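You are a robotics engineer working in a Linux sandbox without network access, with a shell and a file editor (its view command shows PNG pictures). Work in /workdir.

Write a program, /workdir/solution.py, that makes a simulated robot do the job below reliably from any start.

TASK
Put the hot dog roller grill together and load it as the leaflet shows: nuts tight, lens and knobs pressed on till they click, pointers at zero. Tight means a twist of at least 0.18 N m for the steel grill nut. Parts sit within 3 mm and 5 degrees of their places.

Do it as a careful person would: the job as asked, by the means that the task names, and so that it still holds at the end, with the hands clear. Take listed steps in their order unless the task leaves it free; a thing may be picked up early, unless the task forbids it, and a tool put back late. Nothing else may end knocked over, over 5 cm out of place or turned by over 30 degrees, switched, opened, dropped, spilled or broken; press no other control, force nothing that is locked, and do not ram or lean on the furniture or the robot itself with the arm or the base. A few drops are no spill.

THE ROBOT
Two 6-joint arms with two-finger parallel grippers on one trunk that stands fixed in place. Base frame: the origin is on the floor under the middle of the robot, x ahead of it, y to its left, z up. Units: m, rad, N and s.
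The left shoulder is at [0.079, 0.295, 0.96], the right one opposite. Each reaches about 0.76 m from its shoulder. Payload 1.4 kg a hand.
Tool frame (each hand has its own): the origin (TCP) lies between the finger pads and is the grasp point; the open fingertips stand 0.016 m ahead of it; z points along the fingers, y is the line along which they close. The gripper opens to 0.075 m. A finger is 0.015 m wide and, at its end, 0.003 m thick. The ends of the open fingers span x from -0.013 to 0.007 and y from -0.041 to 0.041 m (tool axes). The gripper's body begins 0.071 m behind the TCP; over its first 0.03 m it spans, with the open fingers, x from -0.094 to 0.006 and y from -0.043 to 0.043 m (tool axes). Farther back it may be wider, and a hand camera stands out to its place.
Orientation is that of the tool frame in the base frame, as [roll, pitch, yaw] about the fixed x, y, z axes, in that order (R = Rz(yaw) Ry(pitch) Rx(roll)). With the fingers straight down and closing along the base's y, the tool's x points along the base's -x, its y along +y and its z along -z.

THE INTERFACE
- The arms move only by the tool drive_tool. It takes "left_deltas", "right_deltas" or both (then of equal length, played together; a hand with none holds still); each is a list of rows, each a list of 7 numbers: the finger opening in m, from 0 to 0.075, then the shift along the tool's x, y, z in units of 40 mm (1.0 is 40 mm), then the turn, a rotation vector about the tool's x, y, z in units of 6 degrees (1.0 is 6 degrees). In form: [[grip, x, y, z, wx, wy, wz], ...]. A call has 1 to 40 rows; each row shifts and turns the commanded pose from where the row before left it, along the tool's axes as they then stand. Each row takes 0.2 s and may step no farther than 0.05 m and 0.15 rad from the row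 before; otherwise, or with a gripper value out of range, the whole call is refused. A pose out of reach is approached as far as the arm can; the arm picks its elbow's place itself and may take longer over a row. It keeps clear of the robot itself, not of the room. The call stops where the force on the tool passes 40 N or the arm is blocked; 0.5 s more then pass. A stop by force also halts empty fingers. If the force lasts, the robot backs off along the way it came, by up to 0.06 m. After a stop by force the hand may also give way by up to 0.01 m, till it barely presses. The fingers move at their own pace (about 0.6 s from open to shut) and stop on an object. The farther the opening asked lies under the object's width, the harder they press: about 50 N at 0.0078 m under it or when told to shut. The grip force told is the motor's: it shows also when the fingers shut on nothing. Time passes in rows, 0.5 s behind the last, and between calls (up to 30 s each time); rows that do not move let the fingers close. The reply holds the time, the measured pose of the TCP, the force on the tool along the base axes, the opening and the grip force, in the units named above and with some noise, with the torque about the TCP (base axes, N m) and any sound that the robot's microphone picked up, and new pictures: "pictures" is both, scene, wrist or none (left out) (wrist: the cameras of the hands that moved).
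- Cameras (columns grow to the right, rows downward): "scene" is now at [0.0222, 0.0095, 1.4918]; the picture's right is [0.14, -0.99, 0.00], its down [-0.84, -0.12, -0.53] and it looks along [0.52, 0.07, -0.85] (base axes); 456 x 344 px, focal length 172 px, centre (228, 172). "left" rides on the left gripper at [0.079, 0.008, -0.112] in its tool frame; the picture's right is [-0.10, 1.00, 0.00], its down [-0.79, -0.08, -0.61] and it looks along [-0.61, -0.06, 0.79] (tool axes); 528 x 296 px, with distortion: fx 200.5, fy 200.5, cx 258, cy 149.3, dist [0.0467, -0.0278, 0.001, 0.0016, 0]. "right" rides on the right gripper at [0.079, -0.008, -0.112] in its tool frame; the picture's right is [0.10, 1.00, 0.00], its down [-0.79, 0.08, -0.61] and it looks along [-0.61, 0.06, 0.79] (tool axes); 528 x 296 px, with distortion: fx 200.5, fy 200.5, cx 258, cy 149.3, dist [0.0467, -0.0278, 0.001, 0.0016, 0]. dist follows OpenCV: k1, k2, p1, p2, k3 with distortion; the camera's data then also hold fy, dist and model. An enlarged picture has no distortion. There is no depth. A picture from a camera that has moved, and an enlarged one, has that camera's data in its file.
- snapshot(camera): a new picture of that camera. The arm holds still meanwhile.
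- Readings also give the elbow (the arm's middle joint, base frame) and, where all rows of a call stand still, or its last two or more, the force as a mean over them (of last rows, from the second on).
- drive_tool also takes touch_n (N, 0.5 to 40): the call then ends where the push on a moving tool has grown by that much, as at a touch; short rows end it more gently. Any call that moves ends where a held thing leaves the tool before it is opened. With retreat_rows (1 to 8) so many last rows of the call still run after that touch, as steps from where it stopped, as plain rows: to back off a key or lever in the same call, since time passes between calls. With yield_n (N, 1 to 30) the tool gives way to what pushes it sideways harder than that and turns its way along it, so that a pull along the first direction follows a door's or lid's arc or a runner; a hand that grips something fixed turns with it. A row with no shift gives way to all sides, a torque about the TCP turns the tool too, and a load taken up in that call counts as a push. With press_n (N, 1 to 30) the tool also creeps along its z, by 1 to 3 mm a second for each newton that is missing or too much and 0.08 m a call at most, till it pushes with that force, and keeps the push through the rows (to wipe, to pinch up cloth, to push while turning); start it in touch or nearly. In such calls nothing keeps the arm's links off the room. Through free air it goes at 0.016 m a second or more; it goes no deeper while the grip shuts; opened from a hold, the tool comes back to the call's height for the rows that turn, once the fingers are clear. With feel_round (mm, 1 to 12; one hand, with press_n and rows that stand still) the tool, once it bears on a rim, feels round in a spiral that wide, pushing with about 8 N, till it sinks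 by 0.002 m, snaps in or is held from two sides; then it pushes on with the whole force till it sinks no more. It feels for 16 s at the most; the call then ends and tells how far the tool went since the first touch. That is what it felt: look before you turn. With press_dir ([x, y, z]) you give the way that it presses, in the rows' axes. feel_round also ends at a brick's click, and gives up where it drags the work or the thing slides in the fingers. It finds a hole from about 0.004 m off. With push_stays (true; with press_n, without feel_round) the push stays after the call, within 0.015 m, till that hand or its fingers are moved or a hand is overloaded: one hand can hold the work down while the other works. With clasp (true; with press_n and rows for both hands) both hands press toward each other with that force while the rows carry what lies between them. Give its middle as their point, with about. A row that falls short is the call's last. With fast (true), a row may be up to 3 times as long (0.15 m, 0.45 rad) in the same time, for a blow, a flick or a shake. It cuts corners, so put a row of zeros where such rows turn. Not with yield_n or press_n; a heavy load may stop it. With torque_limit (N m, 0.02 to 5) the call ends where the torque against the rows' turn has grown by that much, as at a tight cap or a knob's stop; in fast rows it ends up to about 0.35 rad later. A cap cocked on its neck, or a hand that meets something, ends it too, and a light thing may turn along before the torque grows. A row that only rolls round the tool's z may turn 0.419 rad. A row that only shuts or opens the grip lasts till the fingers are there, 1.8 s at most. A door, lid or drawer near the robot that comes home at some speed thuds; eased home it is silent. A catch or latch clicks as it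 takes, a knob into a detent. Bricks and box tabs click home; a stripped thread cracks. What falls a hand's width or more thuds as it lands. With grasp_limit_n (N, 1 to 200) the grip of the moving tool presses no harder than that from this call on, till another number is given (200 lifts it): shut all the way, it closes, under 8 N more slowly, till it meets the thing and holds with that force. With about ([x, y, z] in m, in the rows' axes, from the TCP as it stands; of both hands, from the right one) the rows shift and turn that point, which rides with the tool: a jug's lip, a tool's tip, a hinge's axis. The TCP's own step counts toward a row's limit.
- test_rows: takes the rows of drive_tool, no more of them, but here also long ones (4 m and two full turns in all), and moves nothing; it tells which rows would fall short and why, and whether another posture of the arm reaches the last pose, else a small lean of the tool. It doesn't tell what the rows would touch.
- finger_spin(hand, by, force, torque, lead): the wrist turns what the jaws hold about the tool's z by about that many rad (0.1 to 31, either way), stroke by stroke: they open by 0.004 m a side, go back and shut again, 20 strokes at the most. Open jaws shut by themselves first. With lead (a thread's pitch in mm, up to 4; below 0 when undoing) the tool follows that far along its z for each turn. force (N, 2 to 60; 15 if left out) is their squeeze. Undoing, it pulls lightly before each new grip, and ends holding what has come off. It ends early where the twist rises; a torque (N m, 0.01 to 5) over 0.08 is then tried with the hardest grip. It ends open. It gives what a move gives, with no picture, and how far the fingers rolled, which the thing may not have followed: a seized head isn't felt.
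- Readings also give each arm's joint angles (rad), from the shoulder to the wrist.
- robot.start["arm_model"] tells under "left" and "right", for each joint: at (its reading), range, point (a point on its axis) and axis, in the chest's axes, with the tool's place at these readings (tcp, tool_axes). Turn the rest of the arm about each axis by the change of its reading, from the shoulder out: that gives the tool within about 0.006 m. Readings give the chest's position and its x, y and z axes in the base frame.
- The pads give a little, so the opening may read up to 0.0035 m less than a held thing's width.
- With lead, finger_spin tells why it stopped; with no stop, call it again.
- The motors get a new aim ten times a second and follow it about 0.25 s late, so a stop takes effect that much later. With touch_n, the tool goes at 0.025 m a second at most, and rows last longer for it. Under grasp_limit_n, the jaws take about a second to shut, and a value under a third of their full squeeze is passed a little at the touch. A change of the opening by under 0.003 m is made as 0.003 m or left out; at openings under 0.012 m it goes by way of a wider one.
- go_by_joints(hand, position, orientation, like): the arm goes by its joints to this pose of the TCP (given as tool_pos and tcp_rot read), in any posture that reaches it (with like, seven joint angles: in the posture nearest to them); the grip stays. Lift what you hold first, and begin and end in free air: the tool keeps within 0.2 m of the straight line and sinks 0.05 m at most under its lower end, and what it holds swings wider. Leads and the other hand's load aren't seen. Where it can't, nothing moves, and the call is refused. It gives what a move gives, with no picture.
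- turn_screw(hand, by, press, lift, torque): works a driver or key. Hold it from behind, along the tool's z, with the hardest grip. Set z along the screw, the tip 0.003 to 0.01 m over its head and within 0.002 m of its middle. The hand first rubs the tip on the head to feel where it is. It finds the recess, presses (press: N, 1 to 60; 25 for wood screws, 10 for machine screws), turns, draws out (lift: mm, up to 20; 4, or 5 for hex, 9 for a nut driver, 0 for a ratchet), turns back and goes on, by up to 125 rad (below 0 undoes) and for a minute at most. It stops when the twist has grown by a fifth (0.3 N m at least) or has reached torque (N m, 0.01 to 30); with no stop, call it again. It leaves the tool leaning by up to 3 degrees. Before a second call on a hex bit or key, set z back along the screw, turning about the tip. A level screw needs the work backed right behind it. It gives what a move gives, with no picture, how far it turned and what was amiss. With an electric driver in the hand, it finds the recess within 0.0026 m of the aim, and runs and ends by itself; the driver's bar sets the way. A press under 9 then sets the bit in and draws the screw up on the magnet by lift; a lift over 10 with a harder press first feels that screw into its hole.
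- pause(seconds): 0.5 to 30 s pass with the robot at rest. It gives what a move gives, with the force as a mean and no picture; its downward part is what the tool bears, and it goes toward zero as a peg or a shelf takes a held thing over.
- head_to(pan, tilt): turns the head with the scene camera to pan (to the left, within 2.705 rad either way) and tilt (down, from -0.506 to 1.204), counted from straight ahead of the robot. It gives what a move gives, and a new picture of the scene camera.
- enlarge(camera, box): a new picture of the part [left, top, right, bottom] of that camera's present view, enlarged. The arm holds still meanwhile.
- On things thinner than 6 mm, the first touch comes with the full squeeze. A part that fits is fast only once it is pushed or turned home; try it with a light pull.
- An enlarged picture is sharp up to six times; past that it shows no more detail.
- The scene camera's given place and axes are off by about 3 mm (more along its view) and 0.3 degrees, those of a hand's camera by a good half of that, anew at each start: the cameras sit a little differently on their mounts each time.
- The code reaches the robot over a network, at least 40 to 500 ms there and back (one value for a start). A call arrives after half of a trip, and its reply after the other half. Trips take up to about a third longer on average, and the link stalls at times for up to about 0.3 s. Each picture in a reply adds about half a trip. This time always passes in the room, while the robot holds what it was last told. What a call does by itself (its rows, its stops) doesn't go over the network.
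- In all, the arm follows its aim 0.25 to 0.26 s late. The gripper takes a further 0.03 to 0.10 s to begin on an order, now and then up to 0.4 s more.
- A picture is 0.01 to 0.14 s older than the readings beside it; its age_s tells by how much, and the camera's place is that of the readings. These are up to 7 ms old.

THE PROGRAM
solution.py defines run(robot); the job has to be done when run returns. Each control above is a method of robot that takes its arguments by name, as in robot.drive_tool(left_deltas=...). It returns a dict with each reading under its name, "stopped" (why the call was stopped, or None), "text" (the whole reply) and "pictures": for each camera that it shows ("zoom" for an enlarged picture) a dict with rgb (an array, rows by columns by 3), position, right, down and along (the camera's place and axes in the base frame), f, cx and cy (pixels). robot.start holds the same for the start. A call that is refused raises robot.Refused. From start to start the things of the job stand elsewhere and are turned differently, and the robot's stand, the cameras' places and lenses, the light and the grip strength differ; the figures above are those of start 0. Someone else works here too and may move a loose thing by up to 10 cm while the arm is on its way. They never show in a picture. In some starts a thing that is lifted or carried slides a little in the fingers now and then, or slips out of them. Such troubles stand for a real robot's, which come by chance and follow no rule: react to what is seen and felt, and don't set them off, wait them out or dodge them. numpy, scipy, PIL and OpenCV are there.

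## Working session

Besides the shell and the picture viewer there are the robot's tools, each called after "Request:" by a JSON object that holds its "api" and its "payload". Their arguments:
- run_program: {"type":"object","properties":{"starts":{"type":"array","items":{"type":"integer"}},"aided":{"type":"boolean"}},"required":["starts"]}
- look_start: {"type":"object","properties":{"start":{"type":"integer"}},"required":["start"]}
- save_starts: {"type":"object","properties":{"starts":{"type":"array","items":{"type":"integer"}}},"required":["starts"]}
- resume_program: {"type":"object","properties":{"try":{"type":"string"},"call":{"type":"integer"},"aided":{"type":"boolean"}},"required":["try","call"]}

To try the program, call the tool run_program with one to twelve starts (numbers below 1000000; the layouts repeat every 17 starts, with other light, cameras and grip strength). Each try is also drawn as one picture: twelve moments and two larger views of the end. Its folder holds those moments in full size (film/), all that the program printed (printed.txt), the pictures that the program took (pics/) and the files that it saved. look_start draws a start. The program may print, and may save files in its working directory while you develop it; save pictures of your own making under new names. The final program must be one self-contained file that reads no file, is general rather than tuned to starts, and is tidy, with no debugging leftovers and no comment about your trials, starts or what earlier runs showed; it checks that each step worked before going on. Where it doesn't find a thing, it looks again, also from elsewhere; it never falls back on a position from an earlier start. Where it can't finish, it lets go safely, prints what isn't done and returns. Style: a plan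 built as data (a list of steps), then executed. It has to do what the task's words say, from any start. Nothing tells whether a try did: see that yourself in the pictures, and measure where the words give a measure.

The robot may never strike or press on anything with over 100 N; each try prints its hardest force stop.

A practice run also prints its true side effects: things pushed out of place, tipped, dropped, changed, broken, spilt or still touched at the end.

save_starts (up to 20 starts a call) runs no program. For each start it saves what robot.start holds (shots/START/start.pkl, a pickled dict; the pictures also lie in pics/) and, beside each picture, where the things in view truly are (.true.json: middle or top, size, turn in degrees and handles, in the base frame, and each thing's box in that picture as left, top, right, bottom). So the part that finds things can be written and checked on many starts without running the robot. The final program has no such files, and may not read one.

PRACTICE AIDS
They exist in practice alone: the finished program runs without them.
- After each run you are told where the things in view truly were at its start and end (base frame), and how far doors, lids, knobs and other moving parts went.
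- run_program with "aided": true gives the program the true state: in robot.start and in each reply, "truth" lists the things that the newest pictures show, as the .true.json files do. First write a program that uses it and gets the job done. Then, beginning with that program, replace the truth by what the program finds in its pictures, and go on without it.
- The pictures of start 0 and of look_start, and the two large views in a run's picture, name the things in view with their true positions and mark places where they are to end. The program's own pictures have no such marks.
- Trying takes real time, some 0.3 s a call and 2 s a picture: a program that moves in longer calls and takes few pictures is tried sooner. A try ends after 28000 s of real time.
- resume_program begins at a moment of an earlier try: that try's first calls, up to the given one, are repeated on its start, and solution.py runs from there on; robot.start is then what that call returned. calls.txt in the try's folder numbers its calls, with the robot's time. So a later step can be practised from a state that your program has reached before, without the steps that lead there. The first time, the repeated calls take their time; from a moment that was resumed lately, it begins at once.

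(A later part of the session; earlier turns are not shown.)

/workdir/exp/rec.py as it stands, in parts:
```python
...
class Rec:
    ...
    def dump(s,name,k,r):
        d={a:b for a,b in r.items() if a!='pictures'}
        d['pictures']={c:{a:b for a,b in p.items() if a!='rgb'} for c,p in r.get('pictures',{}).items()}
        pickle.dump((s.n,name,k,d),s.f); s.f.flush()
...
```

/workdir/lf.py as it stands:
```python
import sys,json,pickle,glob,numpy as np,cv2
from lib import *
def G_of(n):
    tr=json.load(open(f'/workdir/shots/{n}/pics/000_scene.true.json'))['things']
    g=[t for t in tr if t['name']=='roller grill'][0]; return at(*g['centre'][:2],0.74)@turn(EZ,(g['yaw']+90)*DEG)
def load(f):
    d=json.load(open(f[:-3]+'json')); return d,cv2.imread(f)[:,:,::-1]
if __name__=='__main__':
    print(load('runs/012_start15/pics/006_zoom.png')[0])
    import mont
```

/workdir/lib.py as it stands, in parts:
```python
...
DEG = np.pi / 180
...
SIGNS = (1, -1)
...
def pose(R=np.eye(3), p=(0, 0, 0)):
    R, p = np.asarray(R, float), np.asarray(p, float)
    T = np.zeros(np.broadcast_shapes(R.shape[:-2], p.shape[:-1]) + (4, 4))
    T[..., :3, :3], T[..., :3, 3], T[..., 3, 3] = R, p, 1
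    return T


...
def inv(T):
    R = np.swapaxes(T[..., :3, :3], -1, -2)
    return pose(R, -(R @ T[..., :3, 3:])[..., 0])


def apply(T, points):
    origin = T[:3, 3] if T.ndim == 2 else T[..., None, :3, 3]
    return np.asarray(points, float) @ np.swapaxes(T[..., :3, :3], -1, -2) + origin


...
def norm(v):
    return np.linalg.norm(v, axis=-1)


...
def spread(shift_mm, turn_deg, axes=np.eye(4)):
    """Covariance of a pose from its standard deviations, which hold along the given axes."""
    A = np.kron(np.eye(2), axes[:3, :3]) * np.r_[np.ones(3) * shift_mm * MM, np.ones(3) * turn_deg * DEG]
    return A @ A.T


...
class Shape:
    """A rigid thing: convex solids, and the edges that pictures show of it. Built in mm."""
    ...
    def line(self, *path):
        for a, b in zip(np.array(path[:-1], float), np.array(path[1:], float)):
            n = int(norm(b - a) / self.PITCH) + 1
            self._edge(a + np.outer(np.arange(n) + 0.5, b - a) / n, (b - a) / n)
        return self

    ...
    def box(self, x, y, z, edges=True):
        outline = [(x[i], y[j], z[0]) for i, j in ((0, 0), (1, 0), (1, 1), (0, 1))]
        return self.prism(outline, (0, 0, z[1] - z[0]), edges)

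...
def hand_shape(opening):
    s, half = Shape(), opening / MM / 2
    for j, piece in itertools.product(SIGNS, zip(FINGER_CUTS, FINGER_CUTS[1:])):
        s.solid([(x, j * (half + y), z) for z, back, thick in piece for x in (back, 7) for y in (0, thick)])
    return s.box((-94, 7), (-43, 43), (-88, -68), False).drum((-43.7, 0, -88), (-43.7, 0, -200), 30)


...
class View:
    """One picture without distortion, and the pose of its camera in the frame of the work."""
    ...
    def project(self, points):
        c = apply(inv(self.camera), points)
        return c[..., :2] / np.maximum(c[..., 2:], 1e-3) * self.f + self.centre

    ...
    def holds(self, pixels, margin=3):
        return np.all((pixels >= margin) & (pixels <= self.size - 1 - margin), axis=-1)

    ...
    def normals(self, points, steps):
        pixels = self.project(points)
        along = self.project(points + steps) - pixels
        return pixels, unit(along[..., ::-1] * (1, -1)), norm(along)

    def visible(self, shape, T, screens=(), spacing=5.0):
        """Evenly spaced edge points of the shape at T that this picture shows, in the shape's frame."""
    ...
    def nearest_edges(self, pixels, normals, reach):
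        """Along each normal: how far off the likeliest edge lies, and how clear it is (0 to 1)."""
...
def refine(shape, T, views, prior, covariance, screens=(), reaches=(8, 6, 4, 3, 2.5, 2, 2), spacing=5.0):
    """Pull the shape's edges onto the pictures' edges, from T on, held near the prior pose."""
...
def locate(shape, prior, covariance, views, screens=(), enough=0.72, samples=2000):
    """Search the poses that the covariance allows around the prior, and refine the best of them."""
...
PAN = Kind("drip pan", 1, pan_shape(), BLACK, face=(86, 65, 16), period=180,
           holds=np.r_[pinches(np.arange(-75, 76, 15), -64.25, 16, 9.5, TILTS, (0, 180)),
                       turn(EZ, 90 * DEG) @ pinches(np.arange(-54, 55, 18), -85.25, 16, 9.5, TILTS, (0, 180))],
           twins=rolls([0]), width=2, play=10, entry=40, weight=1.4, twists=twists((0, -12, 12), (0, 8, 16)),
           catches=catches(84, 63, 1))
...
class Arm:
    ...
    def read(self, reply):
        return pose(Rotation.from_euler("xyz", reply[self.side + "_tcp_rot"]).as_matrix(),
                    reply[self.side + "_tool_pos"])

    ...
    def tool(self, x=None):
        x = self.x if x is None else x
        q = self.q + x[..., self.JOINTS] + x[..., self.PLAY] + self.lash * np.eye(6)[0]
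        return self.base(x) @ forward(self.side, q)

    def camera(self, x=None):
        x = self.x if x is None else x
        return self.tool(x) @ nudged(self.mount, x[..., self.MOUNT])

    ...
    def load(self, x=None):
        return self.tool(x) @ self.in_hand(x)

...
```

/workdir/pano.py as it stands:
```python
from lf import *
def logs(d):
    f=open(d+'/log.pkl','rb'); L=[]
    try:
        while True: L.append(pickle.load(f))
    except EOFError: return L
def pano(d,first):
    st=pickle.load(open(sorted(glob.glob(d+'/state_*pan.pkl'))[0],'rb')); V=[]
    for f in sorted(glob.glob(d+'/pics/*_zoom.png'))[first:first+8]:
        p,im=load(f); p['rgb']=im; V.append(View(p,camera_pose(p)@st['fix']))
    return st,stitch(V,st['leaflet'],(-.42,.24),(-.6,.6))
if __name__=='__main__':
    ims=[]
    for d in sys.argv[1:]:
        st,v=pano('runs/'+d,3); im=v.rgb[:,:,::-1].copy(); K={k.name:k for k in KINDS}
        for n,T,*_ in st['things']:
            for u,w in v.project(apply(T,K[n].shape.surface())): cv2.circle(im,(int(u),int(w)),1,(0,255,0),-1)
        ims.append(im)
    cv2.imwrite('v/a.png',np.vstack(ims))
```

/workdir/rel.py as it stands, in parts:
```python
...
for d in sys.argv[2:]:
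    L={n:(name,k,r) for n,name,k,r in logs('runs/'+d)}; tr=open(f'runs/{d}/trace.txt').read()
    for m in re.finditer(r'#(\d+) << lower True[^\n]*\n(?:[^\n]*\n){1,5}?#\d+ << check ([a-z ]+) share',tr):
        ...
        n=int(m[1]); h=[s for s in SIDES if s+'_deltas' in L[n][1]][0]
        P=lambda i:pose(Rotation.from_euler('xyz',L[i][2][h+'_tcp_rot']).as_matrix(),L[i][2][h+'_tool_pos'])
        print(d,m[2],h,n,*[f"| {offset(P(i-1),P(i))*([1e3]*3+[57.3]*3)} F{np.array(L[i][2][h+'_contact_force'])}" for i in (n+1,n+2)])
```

```bash
cd /workdir && cat > panfit.py <<'E'
from pano import *
import re
np.set_printoptions(precision=2,suppress=True,linewidth=200)
OBS=[]
for d in '017_start6 017_start2 017_start7 015_start7 015_start3 015_start9 016_start7 016_start10 016_start11'.split():
    tr=open(f'runs/{d}/trace.txt').read(); L={n:(name,k,r) for n,name,k,r in logs('runs/'+d)}
    zo=[n for n in L if L[n][0]=='enlarge']; files=sorted(glob.glob(f'runs/{d}/pics/*_zoom.png'),key=lambda f:int(f.split('/')[-1].split('_')[0]))
    ms=list(re.finditer(r'#(\d+) >> pick drip pan (\w+) cost \S+ hold \[(\S+) (\S+) (\S+)\] tilt (\d+)',tr))
    if not ms or len(files)<len(zo[:30]): print('skip',d); continue
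    m=ms[-1]; p=np.array(m.groups()[2:5],float); h=m[2]
    hold=PAN.holds[(norm(PAN.holds[:,:3,3]*1e3-p)+np.abs(np.arccos(-PAN.holds[:,2,2])/DEG-int(m[6]))).argmin()]
    ns=[int(a) for a in re.findall(r'#(\d+) SEE \w pan ok',tr) if int(a)>int(m[1])][1:4]
    for n in ns:
        pic,im=load(files[zo.index(n)]); pic['rgb']=im; r=L[n-1][2]; tool=pose(Rotation.from_euler('xyz',r[h+'_tcp_rot']).as_matrix(),r[h+'_tool_pos'])
        v=View(pic); v.camera=inv(tool@inv(hold))@v.camera; sc=[(hand_shape(.002),hold,.003)]
        f=locate(PAN.shape,np.eye(4),spread(3,2),[v],sc,enough=.9); print(d,n,p,m[6],round(f.share,2),f.count,f.T[:3,3]*1e3)
        if f.share>.45: OBS.append((d,n,v,f.T,sc,hold))
pickle.dump(OBS,open('/tmp/pan.pkl','wb'))
E
python3 panfit.py
```

```text
017_start6 30 [ 36. -64.  23.] 40 0.64 363 [-0.93 -1.02  2.69]
017_start6 32 [ 36. -64.  23.] 40 0.82 318 [-3.48  0.38  1.39]
017_start6 35 [ 36. -64.  23.] 40 0.82 321 [-4.54  1.65  0.95]
017_start2 70 [ 34. -64.  24.] 25 0.73 340 [-1.82 -4.34 -1.72]
017_start2 72 [ 34. -64.  24.] 25 0.67 253 [-0.03 -4.39 -0.74]
017_start2 75 [ 34. -64.  24.] 25 0.71 253 [-1.23 -4.51 -1.54]
017_start7 31 [  6. -64.  23.] 40 0.56 327 [ 5.68 -1.37  1.04]
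017_start7 33 [  6. -64.  23.] 40 0.77 180 [ 6.45 -1.51  0.91]
017_start7 38 [  6. -64.  23.] 40 0.74 182 [ 6.6  -1.87  1.23]
skip 015_start7
skip 015_start3
skip 015_start9
skip 016_start7
skip 016_start10
skip 016_start11
```

```bash
cd /workdir && cat > panfit2.py <<'E'
from pano import *
from scipy.optimize import minimize
np.set_printoptions(precision=2,suppress=True,linewidth=200)
OBS=pickle.load(open('/tmp/pan.pkl','rb'))
def shape(p):
    zb,ib,it,zf,jf,zi,ji=p
    s = Shape().box((-85, 85), (-64, 64), (0, 2), False)
    for j in SIGNS:
        s.box((-84, 84), (j * 63.6, j * (65-max(ib,it,0)-.05)), (2, 15.9), False).box((j * 84.6, j * (86-max(ib,it,0)-.05)), (-63, 63), (2, 15.9), False)
        for inward, z in ((ib, zb), (it, 16), (jf, zf)):
            s.line((-81, j * (65 - inward), z), (81, j * (65 - inward), z))
            s.line((j * (86 - inward), -60, z), (j * (86 - inward), 60, z))
    return s
# residuals per model edge, at the fitted pose
for d,n,v,T,sc,hold in OBS:
    f=refine(PAN.shape,T,[v],T,spread(3,2),sc); P,S,_=v.visible(PAN.shape,f.T,sc,4); px,nr,_=v.normals(apply(f.T,P),S@f.T[:3,:3].T); e,c=v.nearest_edges(px,nr,4)
    dist=norm(apply(f.T,P)-v.camera[:3,3]); key=[(('x%+d'%round(p[0]*1e3)) if abs(s[1])>abs(s[0]) else ('y%+d'%round(p[1]*1e3)))+'z%.0f'%(p[2]*1e3) for p,s in zip(P,S)]
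    print(d,n,'eye',apply(inv(f.T),v.camera[:3,3])*1e3,' '.join(f'{k}:{np.median(e[m]*np.sign(nr[m,1]))*np.median(dist[m])/v.f*1e3:+.2f}({c[m].mean():.1f},{m.sum()})' for k in sorted(set(key)) for m in [np.array(key)==k] if m.sum()>5))
d,n,v,T,sc,hold=OBS[2]
im=cv2.resize(np.clip(255*(v.rgb[:,:,::-1]/255.)**.45,0,255).astype(np.uint8),None,fx=3,fy=3,interpolation=cv2.INTER_CUBIC)
for u,w in (v.project(apply(T,v.visible(PAN.shape,T,sc,14)[0]))+.5)*3-.5: cv2.circle(im,(int(u),int(w)),1,(0,255,0),-1)
cv2.imwrite('v/a.png',im[250:])
E
python3 panfit2.py
```

```text
017_start6 30 eye [168.32 -58.63  54.55] x+86z1:+0.06(0.9,121) x+86z16:-0.01(0.8,120) x-84z2:+0.11(1.0,32) x-86z16:-1.15(1.0,29) y+64z2:-1.17(0.8,55) y+65z16:-0.02(1.0,78) y-64z2:+1.43(0.1,9) y-65z16:+0.03(0.8,10)
017_start6 32 eye [171.9  -57.43  55.31] x+86z1:+0.05(1.0,105) x+86z16:-0.04(1.0,107) x-84z2:+0.68(0.9,29) x-86z16:-0.06(1.0,26) y+64z2:+0.01(1.0,45) y+65z16:+0.03(1.0,69) y-64z2:+1.68(0.1,7) y-65z16:+0.05(0.9,8)
017_start6 35 eye [171.25 -62.51  55.36] x+86z1:+0.03(0.9,104) x+86z16:-0.01(1.0,104) x-84z2:+0.73(0.9,29) x-86z16:-0.46(1.0,26) y+64z2:-0.06(1.0,47) y+65z16:+0.07(1.0,69) y-64z2:+1.55(0.2,13) y-65z16:+0.25(0.5,8)
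017_start2 70 eye [154.39 -69.64  92.  ] x+86z1:+0.01(1.0,99) x+86z16:-0.01(1.0,106) x-84z2:+0.14(1.0,15) x-86z16:-0.22(1.0,14) y+64z2:-0.91(0.5,67) y+65z16:-0.01(1.0,78) y-65z1:-0.00(1.0,25) y-65z16:+0.01(0.9,20)
017_start2 72 eye [153.77 -70.81  89.25] x+86z1:-0.12(1.0,74) x+86z16:+0.22(1.0,79) x-84z2:-0.20(0.9,13) x-86z16:+0.27(1.0,10) y+64z2:+0.34(1.0,49) y+65z16:-1.40(1.0,58) y-65z1:-0.03(1.0,19) y-65z16:+0.06(0.9,16)
017_start2 75 eye [155.59 -67.67  91.48] x+86z1:-0.21(1.0,74) x+86z16:+0.05(1.0,79) x-84z2:-0.04(0.9,13) x-86z16:+0.31(1.0,10) y+64z2:+0.12(1.0,49) y+65z16:-0.75(1.0,57) y-65z1:+0.61(1.0,19) y-65z16:-0.03(0.9,15)
017_start7 31 eye [133.04 -55.91  56.78] x+86z1:+0.03(1.0,16) x+86z16:-0.03(0.9,106) x-84z2:+0.79(0.9,39) x-86z16:-0.17(1.0,36) y+64z2:-1.25(0.7,72) y+65z16:-0.02(1.0,67) y-64z2:+0.03(0.7,30) y-65z16:+0.18(0.9,32)
017_start7 33 eye [132.28 -55.83  55.91] x+86z16:-0.02(1.0,68) x-84z2:+0.34(0.9,26) x-86z16:-0.36(1.0,24) y+64z2:-0.06(0.8,34) y+65z16:+0.04(1.0,32) y-64z2:-1.00(0.4,20) y-65z16:+0.00(0.9,21)
017_start7 38 eye [131.19 -55.84  55.2 ] x+86z16:-0.00(1.0,68) x-84z2:+0.10(0.9,26) x-86z16:-0.46(0.9,24) y+64z2:-0.27(0.8,35) y+65z16:+0.10(1.0,32) y-64z2:+0.41(0.6,21) y-65z16:+0.00(1.0,22)
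```

View /workdir/v/a.png

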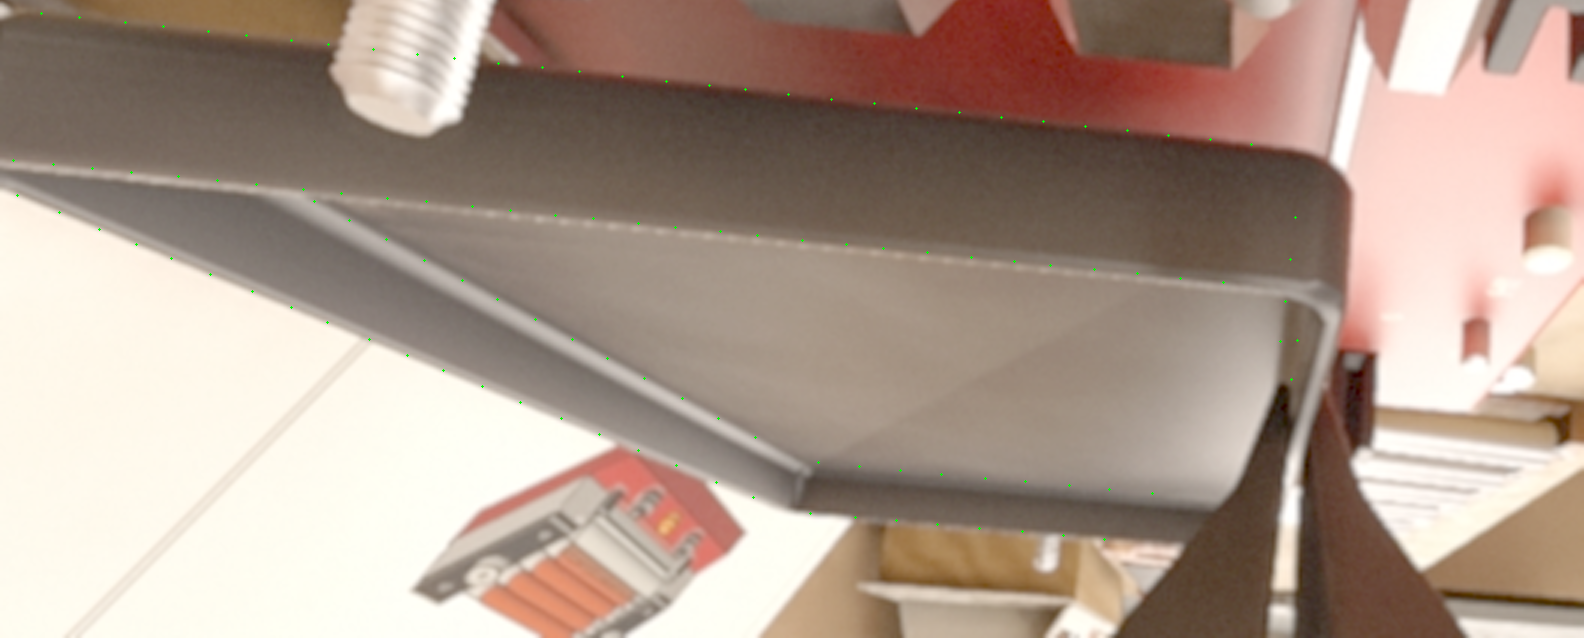

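```bash
cd /workdir && wc -l src/*.py exp/*.py && cat mk.sh && cat src/j_job.py
```

```text
   107 src/a_geom.py
   129 src/b_shape.py
   176 src/c_kit.py
   210 src/d_vision.py
    77 src/e_kinematics.py
   151 src/f_kinds.py
   208 src/g_arm.py
    66 src/h_head.py
   342 src/i_scene.py
   344 src/j_job.py
    33 src/k_plan.py
    43 src/kin0.py
    40 exp/common.py
    23 exp/e1.py
    11 exp/e10.py
    26 exp/e11.py
    45 exp/e12.py
     3 exp/e13.py
    22 exp/e2.py
    28 exp/e3.py
    36 exp/e4.py
    24 exp/e5.py
    28 exp/e6.py
    23 exp/e7.py
    17 exp/e8.py
     6 exp/e9.py
    75 exp/rec.py
  2293 total
sh mklib.sh; cat lib.py exp/rec.py exp/common.py exp/$1.py > solution.py; python3 -c "import ast;ast.parse(open('solution.py').read())"
# ---------------------------------------------------------------- the skills

class Job:
    SNAP_PUSHES = 2, 6, 10, 14, 17, 20, 23, 26, 29
    TIGHT = 0.26

    def __init__(self, robot):
        self.robot, self.head, self.scene = robot, Head(robot), None
        self.arms = [Arm(robot, side) for side in SIDES]
        self.thing = None

    # -- finding things with the head

    def head_screens(self, but=()):
        placed = [(thing.kind.shape, thing.T) for thing in self.scene.things if thing.placed and thing not in but]
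        near = [(CHEST, np.eye(4)), *[(arm.shape(), np.eye(4)) for arm in self.arms]]
        return ([(shape, T, 0.002) for shape, T in self.scene.solids()[:2] + placed]
                + [(shape, T, 0.008) for shape, T in near])

    def clear_view(self, points):
        """Take the arms out of the head's way."""
        for arm in self.arms:
            postures = arm.q, PARKED, RAISED
            hidden = [arm_shape(arm.side, q).hides(self.head.wide.camera[:3, 3], points, 0.01).mean() for q in postures]
            best = np.argmin(np.add(hidden, (0, 0.01, 0.02)))
            if best:
                self.travel(arm, postures[best])

    def panorama(self):
        self.clear_view(self.scene.spots()[::37])
        return stitch(self.head.tiles(self.scene.leaflet), self.scene.leaflet, (-0.42, 0.24), (-0.6, 0.6))

    def survey(self):
        """Find the grill and all the parts."""
        for arm in self.arms:
            arm.swing([PARKED], 0.035)
        grill = self.head.find_grill()
        self.scene = Scene(grill, self.head.find_leaflet(grill))
        view = self.panorama()
        for kind in KINDS:
            for T in search(kind, view, self.scene.spots(), self.head_screens(), kind.count):
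                self.scene.things.append(Thing(kind, T, resting(kind, T, 2.5, 1.5)))
                self.scene.fixtures += [(kind.stand, level(T, T[2, 3]))] if kind.stand else []

    def find_again(self, thing):
        """Look for a thing near where it was."""
        scene, kind = self.scene, thing.kind
        middle = level(thing.T, TABLE_Z)[:3, 3]
        self.clear_view(padded(middle, 0.1))
        spots = scene.spots(but=[thing])
        found = search(kind, self.head.view(padded(middle, 0.2)), spots[norm(spots - middle) < 0.15],
                       self.head_screens(), 1)
        if found:
            thing.T, thing.doubt = found[0], resting(kind, found[0], 3, 2)
        return bool(found)

    # -- moving, and looking with the hands

    def travel(self, arm, q):
        for other in self.arms:
            if other is not arm and not other.held and norm(other.q - PARKED) > 0.2 and norm(other.q - RAISED) > 0.2:
                other.swing(route(self.scene, other, PARKED), 0.035)
        arm.swing(route(self.scene, arm, q), 0.025 if arm.held else 0.035)

    def travel_to(self, arm, tool):
        self.travel(arm, arm.solve(tool)[0])

    def screens(self, arm, but=()):
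        return arm.screens() + [(shape, T, 0.5 * MM) for shape, T in self.scene.solids([arm.held, *but])]

    def see_grill(self, arm, view, **search):
        screens = [screen for screen in self.screens(arm) if screen[0] is not GRILL]
        return arm.observe(GRILL, lambda x: self.scene.grill, [view], spread(0.1, 0.03), screens, 0.35, **search)

    def calibrate(self, arm):
        """Learn where the hand's camera sits, and how the arm's readings differ from its true pose."""
        scene, target = self.scene, apply(self.scene.grill, (-0.02, 0, 0.05))
        toward = np.arctan2(*(target - shoulder(arm.side))[1::-1])
        arm.opening = 0.075
        for i, (tilt, roll, far) in enumerate(((25, 0, 0.22), (40, 60, 0.15), (25, -60, 0.15))):
            more, back = grid(np.arange(0, 31, 5), np.arange(0, 0.3, 0.03))
            tools = (at(*target) @ turn(EZ, toward) @ FINGERS_DOWN @ turn(EY, -(tilt + more) * DEG)
                     @ turn(EZ, roll * DEG) @ at(z=-far - back))
            q, room = arm.solve(tools)
            able = (room > 0.01) & (scene.clearance(arm, q, 0.075, 0.05) > 0.045)
            self.travel(arm, q[np.where(able, more / 200 + back, np.inf).argmin()])
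            if i == 0:
                view = arm.view(apply(arm.tool(), finger_points(arm.width)[:70]), 2)
                arm.observe(finger_outlines(arm.width), arm.tool, [view], spread(0.3, 0.2))
                self.see_grill(arm, arm.view(padded(target, 0.25)), samples=5000)
            self.see_grill(arm, arm.view(apply(scene.grill, np.concatenate(GRILL.corners))))
        arm.calibrated = True

    def see_thing(self, arm, thing):
        kind = thing.kind
        view = arm.view(padded(apply(thing.T, kind.shape.surface()), 0.012))
        fit = arm.observe(kind.shape, lambda x: thing.T, [view], thing.doubt, self.screens(arm, [thing]), 0.3)
        if not fit:
            raise Trouble(f"the {kind.name} isn't where it was")
        thing.T = fit.T

    def see_held(self, arm, view=None):
        """Look how the load sits in the fingers, where it may have slid."""
        shape = arm.held.kind.shape
        view = view or arm.view(padded(apply(arm.load(), shape.surface()), 0.008))
        screens = [screen for screen in self.screens(arm) if screen[0] is not shape]
        arm.P[arm.GRIP, arm.GRIP] += spread((2, 0, 2), (0, 2.5 if arm.held.kind.period else 1, 0))
        return arm.observe(shape, arm.load, [view], spread(0.05, 0.03), screens, 0.28, enough=0.9)

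    def aim_at(self, arm, goal):
        """Look at the load and at the grill around its goal."""
        view = arm.view(padded(apply(np.array([arm.load(), goal]), arm.held.kind.shape.surface()), 0.025))
        return self.see_held(arm, view), self.see_grill(arm, view)

    # -- getting hold of a thing

    def fetch(self, things, home):
        """Get one of the things into a hand that can put it at home. Returns that arm."""
        for done in range(14):
            plan = plan_fetch(self.scene, self.arms, things, home, 2 * done)
            if not plan:
                break
            arms = [plan.first.arm, plan.second.arm] if isinstance(plan, Relay) else [plan.arm]
            for arm in [arm for arm in arms if not arm.calibrated][:1]:
                self.calibrate(arm)
                break
            else:
                {Grasp: self.pick, Relay: self.relay, Pull: self.pull}[type(plan)](plan)
                if arms[-1].held:
                    return arms[-1]
        raise Trouble(f"no hand gets hold of the {things[0].kind.name}")

    def pull(self, pull):
        arm, thing = pull.arm, pull.thing
        self.thing, on_thing, arm.opening = thing, inv(thing.T) @ pull.start, 0
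        self.travel_to(arm, arm.above(pull.start, 0.04))
        self.see_thing(arm, thing)
        start = thing.T @ on_thing
        arm.settle(arm.above(start, 0.016), 2, 3, 2, 3)
        arm.settle(start, 2.5, 2, 3, 2)
        for share in (0.33, 0.67, 1):
            miss = arm.move(shifted(start, share * pull.way), 0.005, push=-pull.push * EZ)
            arm.lead[:3] += (0.6 * miss[:3]).clip(-0.006, 0.006)
        arm.move(shifted(start, pull.way), 0.005)
        arm.relax()
        arm.move(shifted(arm.tool(), 0.03 * EZ - 0.004 * unit(pull.way)))
        thing.T = pull.end
        self.find_again(thing)

    def pick(self, grasp, giver=None):
        arm, thing, kind = grasp.arm, grasp.thing, grasp.thing.kind
        self.thing, on_thing, arm.opening = thing, inv(thing.T) @ grasp.tool, (kind.width + 2 * kind.play) * MM
        self.travel_to(arm, arm.above(grasp.tool, 0.045))
        self.see_thing(arm, thing)
        tool = thing.T @ on_thing
        arm.lead += 0.7 * arm.move(arm.above(tool, 0.02)).clip(-0.006, 0.006)
        arm.settle(tool, 1.5, 1.2, 1.0, 4)
        miss = offset(np.eye(4), inv(tool) @ arm.tool()) * (1, 0, 1, 0, 1, 0)
        arm.jaws(0, grasp_limit_n=kind.squeeze)
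        if not arm.grips(kind):
            raise Trouble(f"the fingers missed the {kind.name}")
        if giver:
            self.release(giver)
            self.travel(giver, PARKED)
        arm.held, arm.lead = thing, np.zeros(6)
        arm.set_grip(inv(grasp.hold @ nudged(np.eye(4), miss)), spread((1, 0.6, 1), (1.5, 2, 1.5)))
        arm.move(arm.above(arm.tool(), 0.035), 0.008)
        self.see_held(arm)

    def relay(self, relay):
        giver, thing = relay.first.arm, relay.first.thing
        self.pick(relay.first)
        if not relay.in_air:
            return self.set_down(giver, relay.tool @ inv(relay.first.hold))
        self.travel_to(giver, relay.tool)
        self.see_held(giver)
        thing.doubt = spread(3, 1.5)
        with self.scene.supposing(thing, giver.load(), giver.shape()):
            grasp = plan_grasp(self.scene, thing, relay.second)
            if not grasp:
                raise Trouble(f"the other hand can't take the {thing.kind.name} over")
            self.pick(grasp, giver)

    # -- putting it down

    def set_down(self, arm, place):
        def over(height):
            return arm.above(place @ inv(arm.in_hand()), height * MM)

        thing = arm.held
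        self.travel_to(arm, over(35))
        self.lower(arm, over, 22, 0)
        self.release(arm)
        thing.T = level(thing.T, TABLE_Z)
        thing.doubt = resting(thing.kind, thing.T, 3, 2)

    def seat(self, arm, home):
        """Bring the load over its home and let it down there."""
        thing, kind = arm.held, arm.held.kind
        tool, _ = rate_drops(self.scene, arm, thing, home, inv(arm.in_hand())[None])
        goal = home @ kind.twins[norm(offset(home @ kind.twins, tool[0] @ arm.in_hand())).argmin()]

        def over(height):
            return shifted(goal, height * MM * EZ) @ inv(arm.in_hand())

        self.travel_to(arm, over(kind.entry + 24))
        for _ in range(4):
            self.aim_at(arm, goal)
            arm.lead += 0.8 * arm.move(over(kind.entry + 11))
            arm.settle(over(kind.entry + 5), 1.5, 2.5, 0.8, 3)
            self.aim_at(arm, goal)
            arm.settle(over(kind.entry + 3), 0.7, 2.5, 0.5)
            if self.lower(arm, over, kind.entry, kind.proud):
                return
            arm.move(over(kind.entry + 22), 0.008)
        raise Trouble(f"the {kind.name} doesn't go into its place")

    def lower(self, arm, over, height, floor):
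        """Let the load down to the floor height in steps, pushing a little where it lags. False if it is blocked."""
        push, moment = 0, arm.moment
        while push < 5 and norm(arm.moment - moment) < 0.35:
            goal = max(height - 7, floor)
            miss = arm.move(over(goal), 0.003, push=-push * EZ)
            height, before = goal - miss[2] / MM, height
            if height < floor + 1.5 and (push > arm.held.kind.weight or arm.held.kind is WIENER):
                return True
            push += 1.2 * (before - height < 3 or goal == floor)
        return height < floor + 2.5

    def release(self, arm):
        """Open the fingers as far as there is room, and lift the hand off."""
        thing, kind = arm.held, arm.held.kind
        arm.held = None
        arm.relax()
        thing.T = arm.load()
        openings = (kind.width + np.linspace(5, 2 * kind.play, 5)) * MM
        rooms = [self.scene.clearance(arm, arm.q[None], opening, 0.003, [thing])[0] for opening in openings]
        arm.jaws(openings[np.argmax(rooms + 0.3 * openings)], grasp_limit_n=200)
        arm.move(arm.above(arm.tool(), 0.035), 0.008)

    def check(self, arm, thing, home):
        """Look whether a thing sits at home."""
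        kind = thing.kind
        goal = home @ kind.twins[norm(offset(home @ kind.twins, thing.T)).argmin()]
        view = arm.view(padded(apply(goal, kind.shape.surface()), 0.03))
        screens = self.screens(arm, [thing])
        self.see_grill(arm, view)
        doubt = spread(1.5, 1.5) if kind.period else spread((0.4, 0.4, 2), (1, 1, 2))
        fit = locate(kind.shape, goal, doubt, [view], screens)
        thing.T = goal
        return fit, offset(goal, fit.T)

    def put(self, kind, home, drop=0.0):
        """Put a loose part of a kind at home. Returns the part."""
        holding = [arm for arm in self.arms if arm.held]
        arm = holding[0] if holding else self.fetch(self.scene.loose(kind), shifted(home, drop * EZ))
        thing = arm.held
        self.seat(arm, shifted(home, drop * EZ))
        self.release(arm)
        self.check(arm, thing, shifted(home, kind.proud * MM * EZ))
        thing.placed = True
        return thing

    # -- fastening it

    def tighten(self, nut, home):
        """Screw a nut down, stroke by stroke, until the fingers feel it tight."""
        nut.T = shifted(home, 1.5 * MM * EZ)
        arm, tools = max([(arm, plan_strokes(self.scene, arm, nut)) for arm in self.arms], key=lambda p: len(p[1]))
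        if not arm.calibrated:
            self.calibrate(arm)
        arm.opening = 0.05
        self.travel_to(arm, arm.above(tools[0], 0.03))
        self.see_grill(arm, arm.view(padded(nut.T[:3, 3], 0.07)))
        squeeze, twists = 12, []
        for _ in range(int(9 * 72 / len(tools))):
            arm.settle(tools[0], 1.5, 2, 1.5, 3)
            arm.jaws(0, grasp_limit_n=squeeze)
            if not arm.grips(NUT):
                raise Trouble("the fingers missed the nut")
            arm.follow(tools[1:] @ inv(tools[0]) @ arm.tool(), push=-2 * EZ)
            twists.append(arm.moment[2])
            arm.relax()
            arm.jaws(0.05)
            if len(twists) > 3 and min(twists[-2:]) > self.TIGHT:
                break
            arm.follow(tools[-2::-2])
        arm.move(arm.above(arm.tool(), 0.035), 0.008)
        nut.T = home
        return twists

    def press(self, thing, home):
        """Press a part onto its post with the shut fingertips until it snaps."""
        top = apply(home, (0, 0, np.concatenate(thing.kind.shape.corners)[:, 2].max() + thing.kind.proud * MM))
        options = []
        for arm in self.arms:
            tools, costs = fingertip_poses(arm, top, (15, 20, 25), [0])
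            costs = costs * 10 + rate_tools(self.scene, arm, tools, 0, 20, [thing]) + 3 * (not arm.calibrated)
            options.append(Grasp(arm, thing, None, tools[costs.argmin()], costs.min() + norm(arm.tool()[:3, 3] - top)))
        arm, tool = least(options).arm, least(options).tool
        if not arm.calibrated:
            self.calibrate(arm)
        arm.opening = 0
        self.travel_to(arm, arm.above(tool, 0.025))
        self.see_grill(arm, arm.view(padded(top, 0.07)))
        arm.settle(arm.above(tool, 0.006), 1, 2.5, 1.5, 4)
        arm.sounds = ""
        for push in self.SNAP_PUSHES:
            arm.move(tool, 0.005, push=-push * EZ)
            if "snap" in arm.sounds or "click" in arm.sounds:
                break
        arm.move(tool, 0.012)
        arm.move(arm.above(tool, 0.035))
        thing.T = home
        return push, arm.sounds

    # -- after a mishap

    def recover(self):
        """Take the hands clear of the work, and look for what is no longer where it was."""
        for arm in self.arms:
            held, arm.held = arm.held, None
            if held or arm.tool()[2, 3] < TABLE_Z + 0.16:
                arm.relax()
                if held and arm.grips(held.kind):
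                    arm.held = held
                elif held:
                    held.T = arm.load()
                elif arm.width > MM:
                    arm.jaws(max(arm.opening, arm.width + 0.008), grasp_limit_n=200)
                arm.move(arm.above(arm.tool(), 0.03), 0.008)
        if self.thing and not self.thing.placed and not any(arm.held for arm in self.arms):
            self.find_again(self.thing)

    def persist(self, name, action, *arguments):
        for _ in range(6):
            try:
                return action(*arguments)
            except (Trouble, self.robot.Refused) as trouble:
                print(f"{name}: {trouble}")
                self.recover()
        raise Trouble("it went wrong too often")
```

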